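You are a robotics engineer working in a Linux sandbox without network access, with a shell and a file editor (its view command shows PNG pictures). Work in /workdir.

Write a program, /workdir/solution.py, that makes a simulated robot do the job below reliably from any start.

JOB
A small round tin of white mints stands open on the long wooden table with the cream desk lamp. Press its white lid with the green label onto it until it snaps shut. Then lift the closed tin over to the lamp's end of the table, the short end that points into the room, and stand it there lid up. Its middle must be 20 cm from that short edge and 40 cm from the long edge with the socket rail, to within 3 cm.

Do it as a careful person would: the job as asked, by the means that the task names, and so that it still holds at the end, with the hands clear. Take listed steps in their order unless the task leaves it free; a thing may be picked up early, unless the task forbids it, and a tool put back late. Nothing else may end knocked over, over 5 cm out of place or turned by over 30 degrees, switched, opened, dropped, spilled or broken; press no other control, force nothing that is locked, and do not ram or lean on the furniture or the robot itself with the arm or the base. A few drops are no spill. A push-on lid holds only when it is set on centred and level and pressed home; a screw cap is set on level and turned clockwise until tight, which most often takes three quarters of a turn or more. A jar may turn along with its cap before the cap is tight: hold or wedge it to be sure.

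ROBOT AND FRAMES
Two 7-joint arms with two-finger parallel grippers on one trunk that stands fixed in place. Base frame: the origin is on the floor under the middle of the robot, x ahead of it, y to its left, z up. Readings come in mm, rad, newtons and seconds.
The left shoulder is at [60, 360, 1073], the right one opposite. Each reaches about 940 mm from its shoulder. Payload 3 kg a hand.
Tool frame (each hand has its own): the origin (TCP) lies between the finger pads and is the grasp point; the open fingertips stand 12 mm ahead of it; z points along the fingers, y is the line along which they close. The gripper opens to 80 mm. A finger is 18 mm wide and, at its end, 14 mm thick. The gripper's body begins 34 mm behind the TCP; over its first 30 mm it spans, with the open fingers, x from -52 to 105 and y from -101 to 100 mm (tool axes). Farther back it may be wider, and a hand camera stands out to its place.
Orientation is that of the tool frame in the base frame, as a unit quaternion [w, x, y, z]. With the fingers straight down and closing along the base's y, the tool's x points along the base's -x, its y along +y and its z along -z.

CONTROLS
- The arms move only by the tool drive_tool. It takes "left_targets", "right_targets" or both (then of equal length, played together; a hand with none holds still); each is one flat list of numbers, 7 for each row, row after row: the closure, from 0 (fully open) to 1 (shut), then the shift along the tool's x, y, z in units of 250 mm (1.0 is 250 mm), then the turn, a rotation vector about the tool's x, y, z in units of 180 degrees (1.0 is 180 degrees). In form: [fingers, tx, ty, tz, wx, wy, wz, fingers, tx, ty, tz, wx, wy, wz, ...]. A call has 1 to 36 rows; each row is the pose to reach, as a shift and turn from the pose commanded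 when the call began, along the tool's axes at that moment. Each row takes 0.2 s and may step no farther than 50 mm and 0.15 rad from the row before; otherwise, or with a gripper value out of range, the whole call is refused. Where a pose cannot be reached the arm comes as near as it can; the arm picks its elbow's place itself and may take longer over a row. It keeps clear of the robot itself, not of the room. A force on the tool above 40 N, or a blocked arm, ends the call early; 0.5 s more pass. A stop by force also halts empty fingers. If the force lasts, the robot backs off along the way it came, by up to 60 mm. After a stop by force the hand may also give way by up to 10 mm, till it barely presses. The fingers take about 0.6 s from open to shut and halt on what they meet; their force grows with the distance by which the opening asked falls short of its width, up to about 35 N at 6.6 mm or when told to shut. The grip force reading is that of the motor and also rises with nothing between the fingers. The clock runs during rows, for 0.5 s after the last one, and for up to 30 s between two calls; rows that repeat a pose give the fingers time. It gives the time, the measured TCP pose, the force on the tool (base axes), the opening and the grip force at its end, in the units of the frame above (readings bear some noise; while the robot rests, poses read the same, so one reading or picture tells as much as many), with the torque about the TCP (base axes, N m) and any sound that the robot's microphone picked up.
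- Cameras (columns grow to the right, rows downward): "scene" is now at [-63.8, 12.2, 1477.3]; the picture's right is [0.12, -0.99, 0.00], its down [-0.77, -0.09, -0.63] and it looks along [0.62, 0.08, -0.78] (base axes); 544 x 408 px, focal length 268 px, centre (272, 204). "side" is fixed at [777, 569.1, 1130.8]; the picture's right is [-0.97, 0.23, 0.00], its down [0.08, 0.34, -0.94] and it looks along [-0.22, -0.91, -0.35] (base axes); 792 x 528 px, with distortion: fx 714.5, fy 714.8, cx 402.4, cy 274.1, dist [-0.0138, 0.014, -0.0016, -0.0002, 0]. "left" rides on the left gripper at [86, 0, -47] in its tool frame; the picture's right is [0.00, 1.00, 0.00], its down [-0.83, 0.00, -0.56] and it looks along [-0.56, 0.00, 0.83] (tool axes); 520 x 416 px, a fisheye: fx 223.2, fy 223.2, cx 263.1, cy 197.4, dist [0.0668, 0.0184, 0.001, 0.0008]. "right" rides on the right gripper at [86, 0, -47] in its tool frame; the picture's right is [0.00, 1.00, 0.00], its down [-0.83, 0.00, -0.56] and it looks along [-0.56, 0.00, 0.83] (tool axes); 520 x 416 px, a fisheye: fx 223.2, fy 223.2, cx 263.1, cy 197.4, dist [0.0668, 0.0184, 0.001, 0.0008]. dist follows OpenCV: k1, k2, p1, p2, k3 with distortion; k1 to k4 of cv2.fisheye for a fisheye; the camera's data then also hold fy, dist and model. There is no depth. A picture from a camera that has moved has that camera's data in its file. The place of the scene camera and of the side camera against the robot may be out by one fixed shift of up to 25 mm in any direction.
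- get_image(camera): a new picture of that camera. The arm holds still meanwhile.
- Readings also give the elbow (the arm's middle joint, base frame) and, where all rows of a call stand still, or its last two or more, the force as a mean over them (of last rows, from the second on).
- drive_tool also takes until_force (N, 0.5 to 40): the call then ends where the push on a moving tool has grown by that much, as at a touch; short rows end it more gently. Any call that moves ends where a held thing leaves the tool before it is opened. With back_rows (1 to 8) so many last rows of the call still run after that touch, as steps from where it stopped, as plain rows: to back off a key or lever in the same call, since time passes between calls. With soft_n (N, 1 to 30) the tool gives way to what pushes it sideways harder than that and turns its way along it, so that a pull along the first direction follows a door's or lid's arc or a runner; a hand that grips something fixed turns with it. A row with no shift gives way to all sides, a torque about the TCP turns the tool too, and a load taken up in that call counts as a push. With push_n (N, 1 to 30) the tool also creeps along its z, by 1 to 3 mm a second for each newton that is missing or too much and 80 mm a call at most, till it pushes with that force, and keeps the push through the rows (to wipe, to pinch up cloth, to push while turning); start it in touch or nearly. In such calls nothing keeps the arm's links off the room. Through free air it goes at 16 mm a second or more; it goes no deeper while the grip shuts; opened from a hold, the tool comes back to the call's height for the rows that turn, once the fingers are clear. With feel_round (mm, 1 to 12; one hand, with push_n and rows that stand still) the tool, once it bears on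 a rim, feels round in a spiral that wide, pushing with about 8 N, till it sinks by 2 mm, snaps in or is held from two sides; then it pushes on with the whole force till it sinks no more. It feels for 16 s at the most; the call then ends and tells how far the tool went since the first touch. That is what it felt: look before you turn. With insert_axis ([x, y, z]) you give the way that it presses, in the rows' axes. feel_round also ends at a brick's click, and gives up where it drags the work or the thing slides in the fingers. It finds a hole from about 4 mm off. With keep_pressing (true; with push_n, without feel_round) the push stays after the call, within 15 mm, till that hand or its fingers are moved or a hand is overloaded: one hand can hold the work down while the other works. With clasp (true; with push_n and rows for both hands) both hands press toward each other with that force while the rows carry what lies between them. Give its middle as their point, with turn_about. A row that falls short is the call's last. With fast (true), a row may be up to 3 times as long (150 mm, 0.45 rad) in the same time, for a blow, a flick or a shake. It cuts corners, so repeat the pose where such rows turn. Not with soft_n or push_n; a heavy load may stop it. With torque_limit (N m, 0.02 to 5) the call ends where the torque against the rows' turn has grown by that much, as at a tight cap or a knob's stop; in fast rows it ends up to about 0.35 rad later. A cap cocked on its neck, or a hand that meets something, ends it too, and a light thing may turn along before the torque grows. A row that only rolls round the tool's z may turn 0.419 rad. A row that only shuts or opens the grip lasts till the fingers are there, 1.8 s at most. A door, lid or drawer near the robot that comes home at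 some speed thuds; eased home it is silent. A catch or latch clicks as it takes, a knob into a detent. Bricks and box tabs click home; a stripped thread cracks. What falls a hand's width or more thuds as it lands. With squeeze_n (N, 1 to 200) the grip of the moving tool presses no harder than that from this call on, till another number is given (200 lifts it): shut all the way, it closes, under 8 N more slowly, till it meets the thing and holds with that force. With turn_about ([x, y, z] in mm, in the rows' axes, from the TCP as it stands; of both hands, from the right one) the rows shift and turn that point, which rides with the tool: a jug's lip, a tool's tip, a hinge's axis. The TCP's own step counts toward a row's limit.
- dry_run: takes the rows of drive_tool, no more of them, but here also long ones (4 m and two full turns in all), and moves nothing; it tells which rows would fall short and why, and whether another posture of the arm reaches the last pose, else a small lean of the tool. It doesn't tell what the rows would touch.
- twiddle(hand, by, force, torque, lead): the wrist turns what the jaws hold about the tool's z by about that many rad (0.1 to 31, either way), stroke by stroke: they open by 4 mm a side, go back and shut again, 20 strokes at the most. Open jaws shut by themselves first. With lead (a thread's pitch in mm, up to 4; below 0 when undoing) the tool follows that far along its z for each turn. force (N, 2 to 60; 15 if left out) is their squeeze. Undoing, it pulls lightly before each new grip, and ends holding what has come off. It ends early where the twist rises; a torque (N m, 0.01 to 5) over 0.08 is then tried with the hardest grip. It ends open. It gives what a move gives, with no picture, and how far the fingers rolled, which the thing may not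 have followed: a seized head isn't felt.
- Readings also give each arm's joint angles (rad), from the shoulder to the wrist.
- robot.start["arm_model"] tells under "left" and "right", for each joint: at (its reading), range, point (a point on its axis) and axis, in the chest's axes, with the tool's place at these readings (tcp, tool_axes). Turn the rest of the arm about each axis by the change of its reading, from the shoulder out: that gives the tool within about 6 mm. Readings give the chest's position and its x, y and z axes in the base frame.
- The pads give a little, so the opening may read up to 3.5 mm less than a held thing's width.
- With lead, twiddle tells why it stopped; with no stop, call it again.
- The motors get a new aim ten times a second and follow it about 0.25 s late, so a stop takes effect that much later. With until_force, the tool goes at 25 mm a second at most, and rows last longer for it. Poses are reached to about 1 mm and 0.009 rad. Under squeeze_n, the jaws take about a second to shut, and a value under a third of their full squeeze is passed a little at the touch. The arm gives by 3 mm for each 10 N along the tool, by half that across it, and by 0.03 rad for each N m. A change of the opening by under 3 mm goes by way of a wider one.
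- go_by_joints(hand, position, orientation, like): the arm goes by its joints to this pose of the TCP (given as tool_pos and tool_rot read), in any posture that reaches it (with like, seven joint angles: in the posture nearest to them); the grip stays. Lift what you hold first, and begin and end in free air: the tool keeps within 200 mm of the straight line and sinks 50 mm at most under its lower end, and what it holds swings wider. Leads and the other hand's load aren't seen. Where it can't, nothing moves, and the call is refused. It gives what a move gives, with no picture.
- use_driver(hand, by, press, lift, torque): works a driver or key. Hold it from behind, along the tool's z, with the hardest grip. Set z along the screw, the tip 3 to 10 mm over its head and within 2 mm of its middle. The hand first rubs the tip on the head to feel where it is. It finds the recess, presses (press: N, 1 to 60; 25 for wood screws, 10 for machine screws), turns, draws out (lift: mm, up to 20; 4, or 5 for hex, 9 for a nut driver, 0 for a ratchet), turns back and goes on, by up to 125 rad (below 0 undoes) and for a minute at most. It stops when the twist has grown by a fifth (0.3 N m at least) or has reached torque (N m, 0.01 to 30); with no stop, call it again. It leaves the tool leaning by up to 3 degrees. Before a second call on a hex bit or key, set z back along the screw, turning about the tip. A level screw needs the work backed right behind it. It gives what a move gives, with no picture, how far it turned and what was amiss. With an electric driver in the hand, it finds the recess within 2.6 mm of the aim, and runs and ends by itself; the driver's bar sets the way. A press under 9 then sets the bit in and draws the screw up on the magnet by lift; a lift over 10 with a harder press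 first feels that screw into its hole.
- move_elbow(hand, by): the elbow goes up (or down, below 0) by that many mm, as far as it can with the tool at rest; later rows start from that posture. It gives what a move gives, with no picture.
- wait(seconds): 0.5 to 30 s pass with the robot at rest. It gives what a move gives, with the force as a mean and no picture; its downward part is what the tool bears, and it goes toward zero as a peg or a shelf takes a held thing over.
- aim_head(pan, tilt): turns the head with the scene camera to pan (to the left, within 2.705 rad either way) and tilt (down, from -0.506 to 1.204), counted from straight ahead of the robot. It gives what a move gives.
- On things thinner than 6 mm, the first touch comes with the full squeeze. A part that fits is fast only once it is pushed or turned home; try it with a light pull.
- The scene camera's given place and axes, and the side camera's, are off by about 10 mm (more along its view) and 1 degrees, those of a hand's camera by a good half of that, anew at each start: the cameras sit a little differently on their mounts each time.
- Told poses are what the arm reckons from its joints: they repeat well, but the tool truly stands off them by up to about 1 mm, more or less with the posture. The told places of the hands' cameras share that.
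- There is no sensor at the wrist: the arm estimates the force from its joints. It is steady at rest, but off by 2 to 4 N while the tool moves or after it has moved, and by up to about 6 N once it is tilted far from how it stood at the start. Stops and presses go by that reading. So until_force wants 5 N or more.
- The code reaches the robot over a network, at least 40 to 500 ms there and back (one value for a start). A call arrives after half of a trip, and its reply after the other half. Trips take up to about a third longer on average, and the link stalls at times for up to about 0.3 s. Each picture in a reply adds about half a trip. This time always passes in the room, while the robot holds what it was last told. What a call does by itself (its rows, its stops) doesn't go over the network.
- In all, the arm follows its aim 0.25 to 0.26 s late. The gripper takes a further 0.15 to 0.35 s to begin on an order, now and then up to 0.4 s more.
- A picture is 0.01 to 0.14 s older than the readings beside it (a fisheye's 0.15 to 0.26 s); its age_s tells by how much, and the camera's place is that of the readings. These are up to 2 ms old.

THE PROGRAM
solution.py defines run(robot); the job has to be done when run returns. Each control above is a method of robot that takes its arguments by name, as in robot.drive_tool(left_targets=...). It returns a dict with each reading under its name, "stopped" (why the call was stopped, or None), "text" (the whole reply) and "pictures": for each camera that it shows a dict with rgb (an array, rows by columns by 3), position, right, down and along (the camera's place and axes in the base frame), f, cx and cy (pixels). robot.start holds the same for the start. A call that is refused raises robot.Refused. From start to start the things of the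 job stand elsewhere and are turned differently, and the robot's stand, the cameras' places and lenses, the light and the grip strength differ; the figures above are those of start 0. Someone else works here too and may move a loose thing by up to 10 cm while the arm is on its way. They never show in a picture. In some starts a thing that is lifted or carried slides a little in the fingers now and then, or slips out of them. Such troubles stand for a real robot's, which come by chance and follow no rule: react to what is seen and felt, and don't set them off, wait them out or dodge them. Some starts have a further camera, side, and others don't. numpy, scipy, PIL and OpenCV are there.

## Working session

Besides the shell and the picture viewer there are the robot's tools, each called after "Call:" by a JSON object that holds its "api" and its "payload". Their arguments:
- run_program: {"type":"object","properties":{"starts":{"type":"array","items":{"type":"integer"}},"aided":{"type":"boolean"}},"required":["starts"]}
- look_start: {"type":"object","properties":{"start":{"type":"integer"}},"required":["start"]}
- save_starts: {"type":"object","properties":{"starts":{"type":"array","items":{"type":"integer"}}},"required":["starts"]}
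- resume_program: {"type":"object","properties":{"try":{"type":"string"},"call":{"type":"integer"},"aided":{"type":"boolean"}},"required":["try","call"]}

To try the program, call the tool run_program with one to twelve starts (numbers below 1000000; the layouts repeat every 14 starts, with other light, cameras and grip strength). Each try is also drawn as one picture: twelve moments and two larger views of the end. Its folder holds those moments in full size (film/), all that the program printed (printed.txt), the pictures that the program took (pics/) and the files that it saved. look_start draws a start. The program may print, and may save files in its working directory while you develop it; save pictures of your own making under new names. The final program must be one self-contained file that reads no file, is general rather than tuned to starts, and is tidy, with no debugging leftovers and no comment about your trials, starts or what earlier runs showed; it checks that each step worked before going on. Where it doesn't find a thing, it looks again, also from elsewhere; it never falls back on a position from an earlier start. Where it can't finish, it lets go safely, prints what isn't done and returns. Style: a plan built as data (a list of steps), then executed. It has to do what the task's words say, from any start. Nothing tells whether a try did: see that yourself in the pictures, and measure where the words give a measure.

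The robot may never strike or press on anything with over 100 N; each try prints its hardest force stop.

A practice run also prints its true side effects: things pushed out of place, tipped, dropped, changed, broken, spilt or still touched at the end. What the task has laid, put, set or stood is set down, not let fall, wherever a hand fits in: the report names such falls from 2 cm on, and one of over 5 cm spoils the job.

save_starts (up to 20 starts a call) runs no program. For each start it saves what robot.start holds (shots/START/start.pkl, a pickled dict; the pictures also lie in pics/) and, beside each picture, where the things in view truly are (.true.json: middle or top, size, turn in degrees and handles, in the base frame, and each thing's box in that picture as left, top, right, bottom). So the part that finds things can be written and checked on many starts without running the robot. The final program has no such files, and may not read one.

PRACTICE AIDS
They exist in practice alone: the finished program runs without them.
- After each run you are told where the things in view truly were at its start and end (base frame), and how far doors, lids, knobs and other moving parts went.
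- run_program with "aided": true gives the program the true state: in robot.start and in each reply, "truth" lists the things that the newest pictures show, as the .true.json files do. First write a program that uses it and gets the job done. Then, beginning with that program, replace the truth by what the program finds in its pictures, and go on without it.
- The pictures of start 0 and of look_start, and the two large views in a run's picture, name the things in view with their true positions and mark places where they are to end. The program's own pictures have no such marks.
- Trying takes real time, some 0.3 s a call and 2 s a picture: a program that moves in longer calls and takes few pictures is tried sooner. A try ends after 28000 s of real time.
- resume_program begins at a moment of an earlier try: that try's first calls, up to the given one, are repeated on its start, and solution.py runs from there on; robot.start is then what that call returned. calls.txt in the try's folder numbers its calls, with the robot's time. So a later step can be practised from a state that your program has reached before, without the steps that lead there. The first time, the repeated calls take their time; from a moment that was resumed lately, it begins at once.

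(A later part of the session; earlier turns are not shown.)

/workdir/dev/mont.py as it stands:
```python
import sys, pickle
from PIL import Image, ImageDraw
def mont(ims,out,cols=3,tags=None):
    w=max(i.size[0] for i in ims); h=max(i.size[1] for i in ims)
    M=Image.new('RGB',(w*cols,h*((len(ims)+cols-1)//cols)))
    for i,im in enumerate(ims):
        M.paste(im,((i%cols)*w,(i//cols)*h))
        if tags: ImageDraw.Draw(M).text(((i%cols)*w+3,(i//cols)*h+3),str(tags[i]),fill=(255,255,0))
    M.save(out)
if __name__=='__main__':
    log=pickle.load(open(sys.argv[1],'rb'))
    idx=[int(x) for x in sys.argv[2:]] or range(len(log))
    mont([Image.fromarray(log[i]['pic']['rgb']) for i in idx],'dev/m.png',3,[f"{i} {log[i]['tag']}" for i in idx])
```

View /workdir/dev/m.png

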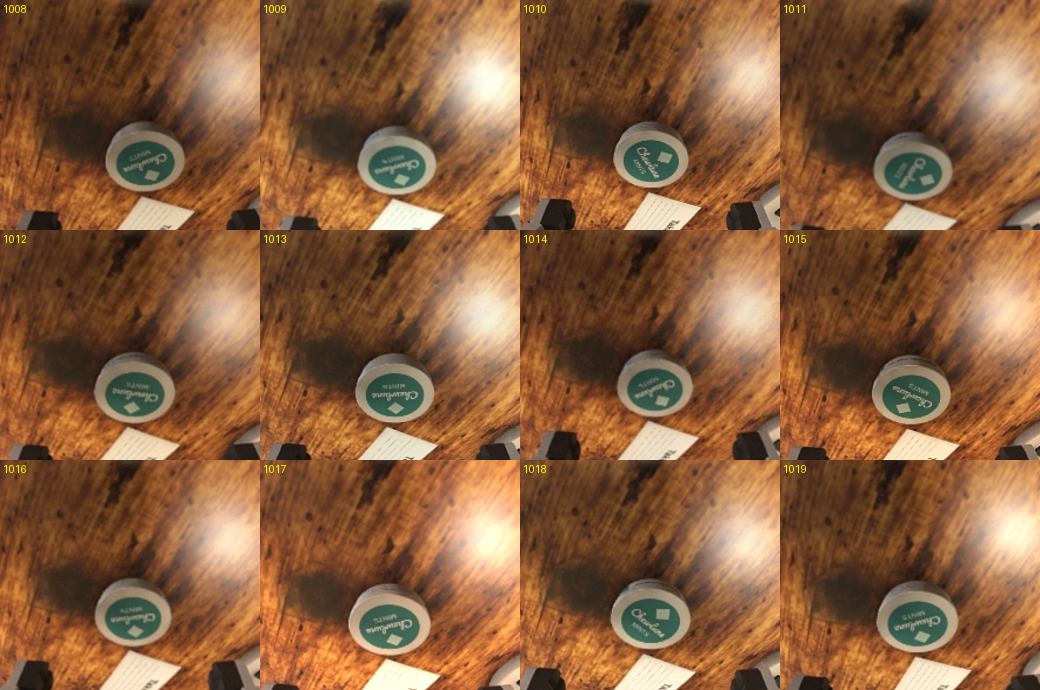

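Call:
{"api": "run_program", "payload": {"starts": [1020,1021,52340,77777,123456,234567,345678,456789,567890,678901,789012,890123]}}

```text
start 1020: the program ran to its end; ended at 202 s after 129 calls; force stops 0; side effects: none; picture: runs/013_start1020/film.png
truly, at the start (base frame, mm): mint tin middle [819.0, 27.0, 760.0], turned -150.0 degrees; work wing top [1117.0, -198.0, 750.0], turned -135.0 degrees; mint tin lid middle [813.0, -247.0, 753.0], turned -135.0 degrees; mint middle [809.0, 41.0, 757.0], turned -150.0 degrees; mint middle [804.0, 19.0, 757.0], turned -150.0 degrees; desk lamp middle [905.0, 297.0, 946.0], turned -45.0 degrees; mint middle [828.0, 13.0, 757.0], turned -150.0 degrees; mint middle [833.0, 36.0, 757.0], turned -150.0 degrees; lamp switch middle [908.0, 300.0, 774.0], turned to -12.0 degrees (shut -12.0, open 12.0)
truly, at the end (base frame, mm): mint tin middle [762.0, 160.0, 760.0], turned 168.0 degrees; work wing top [1117.0, -198.0, 750.0], turned -135.0 degrees; mint middle [746.0, 164.0, 757.0], turned 168.0 degrees; mint tin lid middle [762.0, 160.0, 769.0], turned -120.0 degrees; mint middle [765.0, 177.0, 757.0], turned 168.0 degrees
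truly, parts that move: lamp switch turns from -12 (shut) to 12 (open) degrees: -12 at the start, -12 to -12 on the way, -12 at the end; disc player play key slides from 0 (shut) to 2 (open) mm: -0 at the start, -0 to -0 on the way, -0 at the end; disc player next key slides from 0 (shut) to 2 (open) mm: -0 at the start, -0 to -0 on the way, -0 at the end; disc player stop key slides from 0 (shut) to 2 (open) mm: -0 at the start, -0 to -0 on the way, -0 at the end; disc player lid turns from 0 (shut) to 100 (open) degrees: -0 at the start, -0 to -0 on the way, -0 at the end
find the table
calibrate the left camera
measure where the tin is to stand
  the tin is to stand at [762. 159.]
calibrate the right camera
find the tin and its lid
press the lid onto the tin till it snaps
stand the closed tin at the lamp's end
take the hands clear
done: the closed tin stands 1 mm from its place

start 1021: the program ran to its end; ended at 159 s after 104 calls; force stops 0; side effects: none; picture: runs/013_start1021/film.png
truly, at the start (base frame, mm): mint tin middle [655.0, 40.0, 760.0], turned 120.0 degrees; work wing top [1117.0, -198.0, 750.0], turned -135.0 degrees; mint middle [647.0, 55.0, 757.0], turned 120.0 degrees; mint middle [641.0, 32.0, 757.0], turned 120.0 degrees; mint middle [669.0, 50.0, 757.0], turned 120.0 degrees; mint middle [665.0, 26.0, 757.0], turned 120.0 degrees; mint tin lid middle [813.0, -247.0, 753.0], turned -135.0 degrees; desk lamp middle [905.0, 297.0, 946.0], turned -45.0 degrees
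truly, at the end (base frame, mm): mint tin middle [763.0, 162.0, 760.0], turned 162.0 degrees; work wing top [1117.0, -198.0, 750.0], turned -135.0 degrees; mint middle [747.0, 167.0, 757.0], turned 162.0 degrees; mint tin lid middle [763.0, 162.0, 769.0], turned -27.0 degrees; mint middle [767.0, 179.0, 757.0], turned 162.0 degrees
truly, parts that move: lamp switch turns from -12 (shut) to 12 (open) degrees: -12 at the start, -12 to -12 on the way, -12 at the end; disc player play key slides from 0 (shut) to 2 (open) mm: -0 at the start, -0 to -0 on the way, -0 at the end; disc player next key slides from 0 (shut) to 2 (open) mm: -0 at the start, -0 to -0 on the way, -0 at the end; disc player stop key slides from 0 (shut) to 2 (open) mm: -0 at the start, -0 to -0 on the way, -0 at the end; disc player lid turns from 0 (shut) to 100 (open) degrees: -0 at the start, -0 to -0 on the way, -0 at the end
find the table
calibrate the left camera
measure where the tin is to stand
  the tin is to stand at [764. 161.]
calibrate the right camera
find the tin and its lid
press the lid onto the tin till it snaps
stand the closed tin at the lamp's end
take the hands clear
done: the closed tin stands 1 mm from its place

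start 52340: the program ran to its end; ended at 169 s after 104 calls; force stops 0; side effects: none; picture: runs/013_start52340/film.png
truly, at the start (base frame, mm): mint tin middle [595.0, -49.0, 760.0], turned 67.0 degrees; work wing top [1117.0, -198.0, 750.0], turned -135.0 degrees; mint middle [589.0, -65.0, 757.0], turned 67.0 degrees; mint middle [611.0, -54.0, 757.0], turned 67.0 degrees; mint middle [579.0, -43.0, 757.0], turned 67.0 degrees; mint middle [601.0, -33.0, 757.0], turned 67.0 degrees; mint tin lid middle [813.0, -247.0, 753.0], turned -135.0 degrees; desk lamp middle [905.0, 297.0, 946.0], turned -45.0 degrees; session card middle [898.0, 120.0, 751.0], turned -43.0 degrees; lamp switch middle [908.0, 300.0, 774.0], turned to -12.0 degrees (shut -12.0, open 12.0)
truly, at the end (base frame, mm): mint tin middle [760.0, 160.0, 760.0], turned 48.0 degrees; work wing top [1117.0, -198.0, 750.0], turned -135.0 degrees; mint middle [747.0, 171.0, 757.0], turned 48.0 degrees; mint tin lid middle [760.0, 160.0, 769.0], turned -132.0 degrees; mint middle [750.0, 146.0, 757.0], turned 48.0 degrees
truly, parts that move: lamp switch turns from -12 (shut) to 12 (open) degrees: -12 at the start, -12 to -12 on the way, -12 at the end; disc player play key slides from 0 (shut) to 2 (open) mm: -0 at the start, -0 to -0 on the way, -0 at the end; disc player next key slides from 0 (shut) to 2 (open) mm: -0 at the start, -0 to -0 on the way, -0 at the end; disc player stop key slides from 0 (shut) to 2 (open) mm: -0 at the start, -0 to -0 on the way, -0 at the end; disc player lid turns from 0 (shut) to 100 (open) degrees: -0 at the start, -0 to -0 on the way, -0 at the end
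find the table
calibrate the left camera
measure where the tin is to stand
  the tin is to stand at [761. 160.]
calibrate the right camera
find the tin and its lid
press the lid onto the tin till it snaps
stand the closed tin at the lamp's end
take the hands clear
done: the closed tin stands 1 mm from its place

start 77777: the program ran to its end; ended at 154 s after 104 calls; force stops 0; side effects: none; picture: runs/013_start77777/film.png
truly, at the start (base frame, mm): mint tin middle [585.0, -43.0, 760.0], turned -58.0 degrees; work wing top [1117.0, -198.0, 750.0], turned -135.0 degrees; mint middle [575.0, -29.0, 757.0], turned -58.0 degrees; mint middle [599.0, -34.0, 757.0], turned -58.0 degrees; mint middle [571.0, -53.0, 757.0], turned -58.0 degrees; mint tin lid middle [813.0, -247.0, 753.0], turned -135.0 degrees; mint middle [594.0, -58.0, 757.0], turned -58.0 degrees; desk lamp middle [905.0, 297.0, 946.0], turned -45.0 degrees; session card middle [898.0, 120.0, 751.0], turned -43.0 degrees
truly, at the end (base frame, mm): mint tin middle [763.0, 161.0, 760.0], turned -85.0 degrees; work wing top [1117.0, -198.0, 750.0], turned -135.0 degrees; mint middle [761.0, 178.0, 757.0], turned -85.0 degrees; mint middle [747.0, 158.0, 757.0], turned -85.0 degrees; mint tin lid middle [763.0, 161.0, 769.0], turned -128.0 degrees
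truly, parts that move: lamp switch turns from -12 (shut) to 12 (open) degrees: -12 at the start, -12 to -12 on the way, -12 at the end; disc player play key slides from 0 (shut) to 2 (open) mm: -0 at the start, -0 to -0 on the way, -0 at the end; disc player next key slides from 0 (shut) to 2 (open) mm: -0 at the start, -0 to -0 on the way, -0 at the end; disc player stop key slides from 0 (shut) to 2 (open) mm: -0 at the start, -0 to -0 on the way, -0 at the end; disc player lid turns from 0 (shut) to 100 (open) degrees: -0 at the start, -0 to -0 on the way, -0 at the end
find the table
calibrate the left camera
measure where the tin is to stand
  the tin is to stand at [765. 159.]
calibrate the right camera
find the tin and its lid
press the lid onto the tin till it snaps
stand the closed tin at the lamp's end
take the hands clear
done: the closed tin stands 1 mm from its place

start 123456: the program ran to its end; ended at 154 s after 107 calls; force stops 0; side effects: none; picture: runs/013_start123456/film.png
truly, at the start (base frame, mm): mint tin middle [568.0, 6.0, 760.0], turned -39.0 degrees; work wing top [1082.0, -163.0, 750.0], turned -135.0 degrees; mint middle [558.0, -8.0, 757.0], turned -39.0 degrees; mint middle [581.0, -4.0, 757.0], turned -39.0 degrees; mint middle [554.0, 16.0, 757.0], turned -39.0 degrees; mint middle [578.0, 20.0, 757.0], turned -39.0 degrees; mint tin lid middle [778.0, -212.0, 753.0], turned -135.0 degrees; desk lamp middle [870.0, 332.0, 946.0], turned -45.0 degrees
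truly, at the end (base frame, mm): mint tin middle [727.0, 193.0, 760.0], turned -59.0 degrees; work wing top [1082.0, -163.0, 750.0], turned -135.0 degrees; mint middle [718.0, 209.0, 757.0], turned -59.0 degrees; mint tin lid middle [727.0, 193.0, 769.0], turned -131.0 degrees; mint middle [714.0, 185.0, 757.0], turned -59.0 degrees; desk lamp middle [870.0, 332.0, 946.0], turned -45.0 degrees
truly, parts that move: lamp switch turns from -12 (shut) to 12 (open) degrees: -12 at the start, -12 to -12 on the way, -12 at the end; disc player play key slides from 0 (shut) to 2 (open) mm: -0 at the start, -0 to -0 on the way, -0 at the end; disc player next key slides from 0 (shut) to 2 (open) mm: -0 at the start, -0 to -0 on the way, -0 at the end; disc player stop key slides from 0 (shut) to 2 (open) mm: -0 at the start, -0 to -0 on the way, -0 at the end; disc player lid turns from 0 (shut) to 100 (open) degrees: -0 at the start, -0 to -0 on the way, -0 at the end
find the table
calibrate the left camera
measure where the tin is to stand
  the tin is to stand at [727. 192.]
calibrate the right camera
find the tin and its lid
press the lid onto the tin till it snaps
stand the closed tin at the lamp's end
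take the hands clear
done: the closed tin stands 1 mm from its place

start 234567: the program ran to its end; ended at 184 s after 103 calls; force stops 0; side effects: none; picture: runs/013_start234567/film.png
truly, at the start (base frame, mm): mint tin middle [661.0, -43.0, 760.0], turned 42.0 degrees; work wing top [1117.0, -268.0, 750.0], turned -135.0 degrees; mint middle [649.0, -31.0, 757.0], turned 42.0 degrees; mint middle [674.0, -32.0, 757.0], turned 42.0 degrees; mint middle [649.0, -55.0, 757.0], turned 42.0 degrees; mint middle [674.0, -55.0, 757.0], turned 42.0 degrees; desk lamp middle [905.0, 227.0, 946.0], turned -45.0 degrees; mint tin lid middle [813.0, -318.0, 753.0], turned -135.0 degrees; lamp switch middle [908.0, 230.0, 774.0], turned to -12.0 degrees (shut -12.0, open 12.0); session card middle [898.0, 50.0, 751.0], turned -43.0 degrees
truly, at the end (base frame, mm): mint tin middle [763.0, 90.0, 760.0], turned 25.0 degrees; work wing top [1117.0, -268.0, 750.0], turned -135.0 degrees
truly, parts that move: lamp switch turns from -12 (shut) to 12 (open) degrees: -12 at the start, -12 to -12 on the way, -12 at the end; disc player play key slides from 0 (shut) to 2 (open) mm: -0 at the start, -0 to -0 on the way, -0 at the end; disc player next key slides from 0 (shut) to 2 (open) mm: -0 at the start, -0 to -0 on the way, -0 at the end; disc player stop key slides from 0 (shut) to 2 (open) mm: -0 at the start, -0 to -0 on the way, -0 at the end; disc player lid turns from 0 (shut) to 100 (open) degrees: -0 at the start, -0 to -0 on the way, -0 at the end
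find the table
calibrate the left camera
measure where the tin is to stand
  the tin is to stand at [763.  90.]
calibrate the right camera
find the tin and its lid
press the lid onto the tin till it snaps
stand the closed tin at the lamp's end
take the hands clear
done: the closed tin stands 1 mm from its place

start 345678: the program ran to its end; ended at 164 s after 104 calls; force stops 0; side effects: none; picture: runs/013_start345678/film.png
truly, at the start (base frame, mm): mint tin middle [568.0, 6.0, 760.0], turned -39.0 degrees; work wing top [1082.0, -162.0, 750.0], turned -135.0 degrees; mint middle [554.0, 16.0, 757.0], turned -39.0 degrees; mint middle [578.0, 20.0, 757.0], turned -39.0 degrees; mint middle [558.0, -8.0, 757.0], turned -39.0 degrees; mint middle [581.0, -4.0, 757.0], turned -39.0 degrees; mint tin lid middle [778.0, -212.0, 753.0], turned -135.0 degrees; session card middle [863.0, 156.0, 751.0], turned -43.0 degrees; desk lamp middle [870.0, 333.0, 946.0], turned -45.0 degrees; lamp switch middle [873.0, 336.0, 774.0], turned to -12.0 degrees (shut -12.0, open 12.0)
truly, at the end (base frame, mm): mint tin middle [727.0, 193.0, 760.0], turned -69.0 degrees; work wing top [1082.0, -162.0, 750.0], turned -135.0 degrees; mint middle [720.0, 209.0, 757.0], turned -69.0 degrees; mint tin lid middle [727.0, 193.0, 769.0], turned -141.0 degrees; mint middle [743.0, 200.0, 757.0], turned -69.0 degrees; mint middle [733.0, 178.0, 757.0], turned -69.0 degrees; desk lamp middle [870.0, 333.0, 946.0], turned -45.0 degrees
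truly, parts that move: lamp switch turns from -12 (shut) to 12 (open) degrees: -12 at the start, -12 to -12 on the way, -12 at the end; disc player play key slides from 0 (shut) to 2 (open) mm: -0 at the start, -0 to -0 on the way, -0 at the end; disc player next key slides from 0 (shut) to 2 (open) mm: -0 at the start, -0 to -0 on the way, -0 at the end; disc player stop key slides from 0 (shut) to 2 (open) mm: -0 at the start, -0 to -0 on the way, -0 at the end; disc player lid turns from 0 (shut) to 100 (open) degrees: -0 at the start, -0 to -0 on the way, -0 at the end
find the table
calibrate the left camera
measure where the tin is to stand
  the tin is to stand at [726. 192.]
calibrate the right camera
find the tin and its lid
press the lid onto the tin till it snaps
stand the closed tin at the lamp's end
take the hands clear
done: the closed tin stands 0 mm from its place

start 456789: the program ran to its end; ended at 153 s after 104 calls; force stops 0; side effects: none; picture: runs/013_start456789/film.png
truly, at the start (base frame, mm): mint tin middle [661.0, -43.0, 760.0], turned 42.0 degrees; work wing top [1117.0, -268.0, 750.0], turned -135.0 degrees; mint middle [649.0, -31.0, 757.0], turned 42.0 degrees; mint middle [674.0, -32.0, 757.0], turned 42.0 degrees; mint middle [649.0, -55.0, 757.0], turned 42.0 degrees; mint middle [674.0, -55.0, 757.0], turned 42.0 degrees; desk lamp middle [905.0, 227.0, 946.0], turned -45.0 degrees; mint tin lid middle [813.0, -318.0, 753.0], turned -135.0 degrees; lamp switch middle [908.0, 230.0, 774.0], turned to -12.0 degrees (shut -12.0, open 12.0)
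truly, at the end (base frame, mm): mint tin middle [762.0, 89.0, 760.0], turned 64.0 degrees; work wing top [1117.0, -268.0, 750.0], turned -135.0 degrees
truly, parts that move: lamp switch turns from -12 (shut) to 12 (open) degrees: -12 at the start, -12 to -12 on the way, -12 at the end; disc player play key slides from 0 (shut) to 2 (open) mm: -0 at the start, -0 to -0 on the way, -0 at the end; disc player next key slides from 0 (shut) to 2 (open) mm: -0 at the start, -0 to -0 on the way, -0 at the end; disc player stop key slides from 0 (shut) to 2 (open) mm: -0 at the start, -0 to -0 on the way, -0 at the end; disc player lid turns from 0 (shut) to 100 (open) degrees: -0 at the start, -0 to -0 on the way, -0 at the end
find the table
calibrate the left camera
measure where the tin is to stand
  the tin is to stand at [762.  89.]
calibrate the right camera
find the tin and its lid
press the lid onto the tin till it snaps
stand the closed tin at the lamp's end
take the hands clear
done: the closed tin stands 0 mm from its place

start 567890: the program ran to its end; ended at 159 s after 104 calls; force stops 0; side effects: none; picture: runs/013_start567890/film.png
truly, at the start (base frame, mm): mint tin middle [595.0, -49.0, 760.0], turned 67.0 degrees; work wing top [1117.0, -198.0, 750.0], turned -135.0 degrees; mint middle [589.0, -65.0, 757.0], turned 67.0 degrees; mint middle [611.0, -54.0, 757.0], turned 67.0 degrees; mint middle [579.0, -43.0, 757.0], turned 67.0 degrees; mint middle [601.0, -33.0, 757.0], turned 67.0 degrees; mint tin lid middle [813.0, -247.0, 753.0], turned -135.0 degrees; desk lamp middle [905.0, 297.0, 946.0], turned -45.0 degrees; session card middle [898.0, 120.0, 751.0], turned -43.0 degrees; lamp switch middle [908.0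, 300.0, 774.0], turned to -12.0 degrees (shut -12.0, open 12.0)
truly, at the end (base frame, mm): mint tin middle [764.0, 161.0, 760.0], turned 59.0 degrees; work wing top [1117.0, -198.0, 750.0], turned -135.0 degrees; mint middle [749.0, 170.0, 757.0], turned 59.0 degrees; mint tin lid middle [764.0, 161.0, 769.0], turned -92.0 degrees; mint middle [773.0, 176.0, 757.0], turned 59.0 degrees
truly, parts that move: lamp switch turns from -12 (shut) to 12 (open) degrees: -12 at the start, -12 to -12 on the way, -12 at the end; disc player play key slides from 0 (shut) to 2 (open) mm: -0 at the start, -0 to -0 on the way, -0 at the end; disc player next key slides from 0 (shut) to 2 (open) mm: -0 at the start, -0 to -0 on the way, -0 at the end; disc player stop key slides from 0 (shut) to 2 (open) mm: -0 at the start, -0 to -0 on the way, -0 at the end; disc player lid turns from 0 (shut) to 100 (open) degrees: -0 at the start, -0 to -0 on the way, -0 at the end
find the table
calibrate the left camera
measure where the tin is to stand
  the tin is to stand at [765. 160.]
calibrate the right camera
find the tin and its lid
press the lid onto the tin till it snaps
stand the closed tin at the lamp's end
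take the hands clear
done: the closed tin stands 1 mm from its place

start 678901: the program ran to its end; ended at 169 s after 105 calls; force stops 0; side effects: none; picture: runs/013_start678901/film.png
truly, at the start (base frame, mm): mint tin middle [655.0, 40.0, 760.0], turned 120.0 degrees; work wing top [1117.0, -198.0, 750.0], turned -135.0 degrees; mint middle [647.0, 55.0, 757.0], turned 120.0 degrees; mint middle [641.0, 32.0, 757.0], turned 120.0 degrees; mint middle [669.0, 50.0, 757.0], turned 120.0 degrees; mint middle [665.0, 26.0, 757.0], turned 120.0 degrees; mint tin lid middle [813.0, -247.0, 753.0], turned -135.0 degrees; desk lamp middle [905.0, 297.0, 946.0], turned -45.0 degrees
truly, at the end (base frame, mm): mint tin middle [762.0, 158.0, 760.0], turned 82.0 degrees; work wing top [1117.0, -198.0, 750.0], turned -135.0 degrees; mint middle [745.0, 159.0, 757.0], turned 82.0 degrees; mint tin lid middle [762.0, 158.0, 769.0], turned -137.0 degrees; mint middle [765.0, 174.0, 757.0], turned 82.0 degrees
truly, parts that move: lamp switch turns from -12 (shut) to 12 (open) degrees: -12 at the start, -12 to -12 on the way, -12 at the end; disc player play key slides from 0 (shut) to 2 (open) mm: -0 at the start, -0 to -0 on the way, -0 at the end; disc player next key slides from 0 (shut) to 2 (open) mm: -0 at the start, -0 to -0 on the way, -0 at the end; disc player stop key slides from 0 (shut) to 2 (open) mm: -0 at the start, -0 to -0 on the way, -0 at the end; disc player lid turns from 0 (shut) to 100 (open) degrees: -0 at the start, -0 to -0 on the way, -0 at the end
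find the table
calibrate the left camera
measure where the tin is to stand
  the tin is to stand at [762. 160.]
calibrate the right camera
find the tin and its lid
press the lid onto the tin till it snaps
stand the closed tin at the lamp's end
take the hands clear
done: the closed tin stands 0 mm from its place

start 789012: the program ran to its end; ended at 212 s after 134 calls; force stops 0; side effects: none; picture: runs/013_start789012/film.png
truly, at the start (base frame, mm): mint tin middle [672.0, -257.0, 760.0], turned 67.0 degrees; work wing top [1153.0, -233.0, 750.0], turned -135.0 degrees; mint middle [656.0, -251.0, 757.0], turned 67.0 degrees; mint middle [666.0, -273.0, 757.0], turned 67.0 degrees; mint middle [678.0, -242.0, 757.0], turned 67.0 degrees; mint middle [688.0, -263.0, 757.0], turned 67.0 degrees
truly, at the end (base frame, mm): mint tin middle [797.0, 123.0, 760.0], turned 118.0 degrees; work wing top [1153.0, -233.0, 750.0], turned -135.0 degrees
truly, parts that move: lamp switch turns from -12 (shut) to 12 (open) degrees: -12 at the start, -12 to -12 on the way, -12 at the end; disc player play key slides from 0 (shut) to 2 (open) mm: -0 at the start, -0 to -0 on the way, -0 at the end; disc player next key slides from 0 (shut) to 2 (open) mm: -0 at the start, -0 to -0 on the way, -0 at the end; disc player stop key slides from 0 (shut) to 2 (open) mm: -0 at the start, -0 to -0 on the way, -0 at the end; disc player lid turns from 0 (shut) to 100 (open) degrees: -0 at the start, -0 to -0 on the way, -0 at the end
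find the table
calibrate the left camera
measure where the tin is to stand
  the tin is to stand at [798. 123.]
calibrate the right camera
find the tin and its lid
press the lid onto the tin till it snaps
stand the closed tin at the lamp's end
take the hands clear
done: the closed tin stands 0 mm from its place

start 890123: the program ran to its end; ended at 158 s after 103 calls; force stops 0; side effects: none; picture: runs/013_start890123/film.png
truly, at the start (base frame, mm): mint tin middle [670.0, -83.0, 760.0], turned -59.0 degrees; work wing top [1153.0, -162.0, 750.0], turned -135.0 degrees; mint middle [657.0, -93.0, 757.0], turned -59.0 degrees; mint middle [679.0, -98.0, 757.0], turned -59.0 degrees; mint middle [661.0, -69.0, 757.0], turned -59.0 degrees; mint middle [685.0, -74.0, 757.0], turned -59.0 degrees; mint tin lid middle [849.0, -212.0, 753.0], turned -135.0 degrees
truly, at the end (base frame, mm): mint tin middle [798.0, 196.0, 760.0], turned -36.0 degrees; work wing top [1153.0, -162.0, 750.0], turned -135.0 degrees; mint middle [784.0, 206.0, 757.0], turned -36.0 degrees; mint tin lid middle [798.0, 196.0, 769.0], turned -80.0 degrees
truly, parts that move: lamp switch turns from -12 (shut) to 12 (open) degrees: -12 at the start, -12 to -12 on the way, -12 at the end; disc player play key slides from 0 (shut) to 2 (open) mm: -0 at the start, -0 to -0 on the way, -0 at the end; disc player next key slides from 0 (shut) to 2 (open) mm: -0 at the start, -0 to -0 on the way, -0 at the end; disc player stop key slides from 0 (shut) to 2 (open) mm: -0 at the start, -0 to -0 on the way, -0 at the end; disc player lid turns from 0 (shut) to 100 (open) degrees: -0 at the start, -0 to -0 on the way, -0 at the end
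find the table
calibrate the left camera
measure where the tin is to stand
  the tin is to stand at [798. 197.]
calibrate the right camera
find the tin and its lid
press the lid onto the tin till it snaps
stand the closed tin at the lamp's end
take the hands clear
done: the closed tin stands 1 mm from its place
```

```bash
cd /workdir; cmp solution.py main.py && cmp solution.py runs/013_start1020/solution.py && cmp solution.py runs/012_start1008/solution.py && echo "same file as tried"; grep -n "#" solution.py | grep -v -- "----" | cut -c1-130; grep -c setback runs/01[23]_*/printed.txt | grep -v ":0"; python3 - <<'EOF'
import sys, glob; sys.path.insert(0,'/workdir/dev')
from mont import mont
from PIL import Image
ds=sorted(glob.glob('/workdir/runs/013_*'))
ims=[Image.open(sorted(glob.glob(d+'/pics/*.png'))[-1]).convert('RGB').crop((130,90,390,290)) for d in ds]
mont(ims,'/workdir/dev/m.png',4,[d.split('start')[1] for d in ds])
EOF
```

```text
same file as tried
15:# The job
19:# The things
20:DESK_HEIGHT = 750.0          # only a first guess: each camera measures it
24:LABEL_BLEED = 0.33           # pixels by which the white round the label seems to eat into it
25:RAIL_OVERHANG = 10.0         # the rail's face hides this much of the table's top
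27:# The hands
31:TRAVEL_HEIGHT = 130.0        # of an empty hand above the table
32:CARRY_HEIGHT = 38.0          # of a held thing's underside above the table
33:SETTING_GAP = 9.0            # of the lid above the tin's rim while they are lined up
38:EDGE_RANGE = 850.0           # how far off a camera still makes out the table's edges
254:    # Unknowns: the mount (6), the table's height, and a small pose error of each view (6 each).
699:        self.in_hand = None      # the held lid, in the tool's frame
713:    # Looking
803:    # Choosing
858:    # Handling
1110:    troubles = (Setback, robot.Refused, ValueError)      # ValueError: a fit that breaks down
runs/012_start1008/printed.txt:1
runs/012_start1009/printed.txt:1
runs/012_start1013/printed.txt:1
```

View /workdir/dev/m.png

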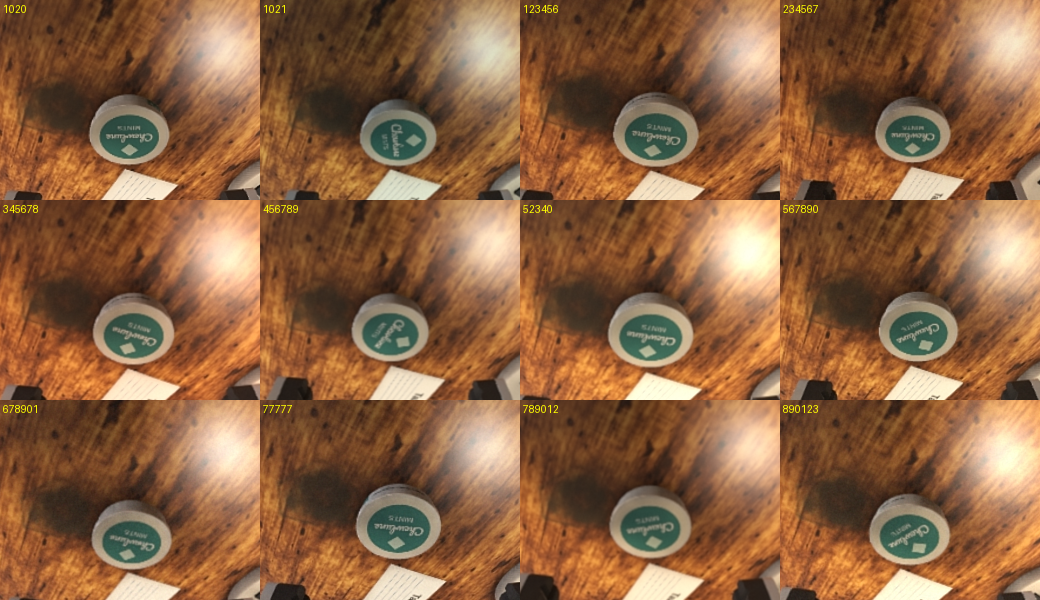

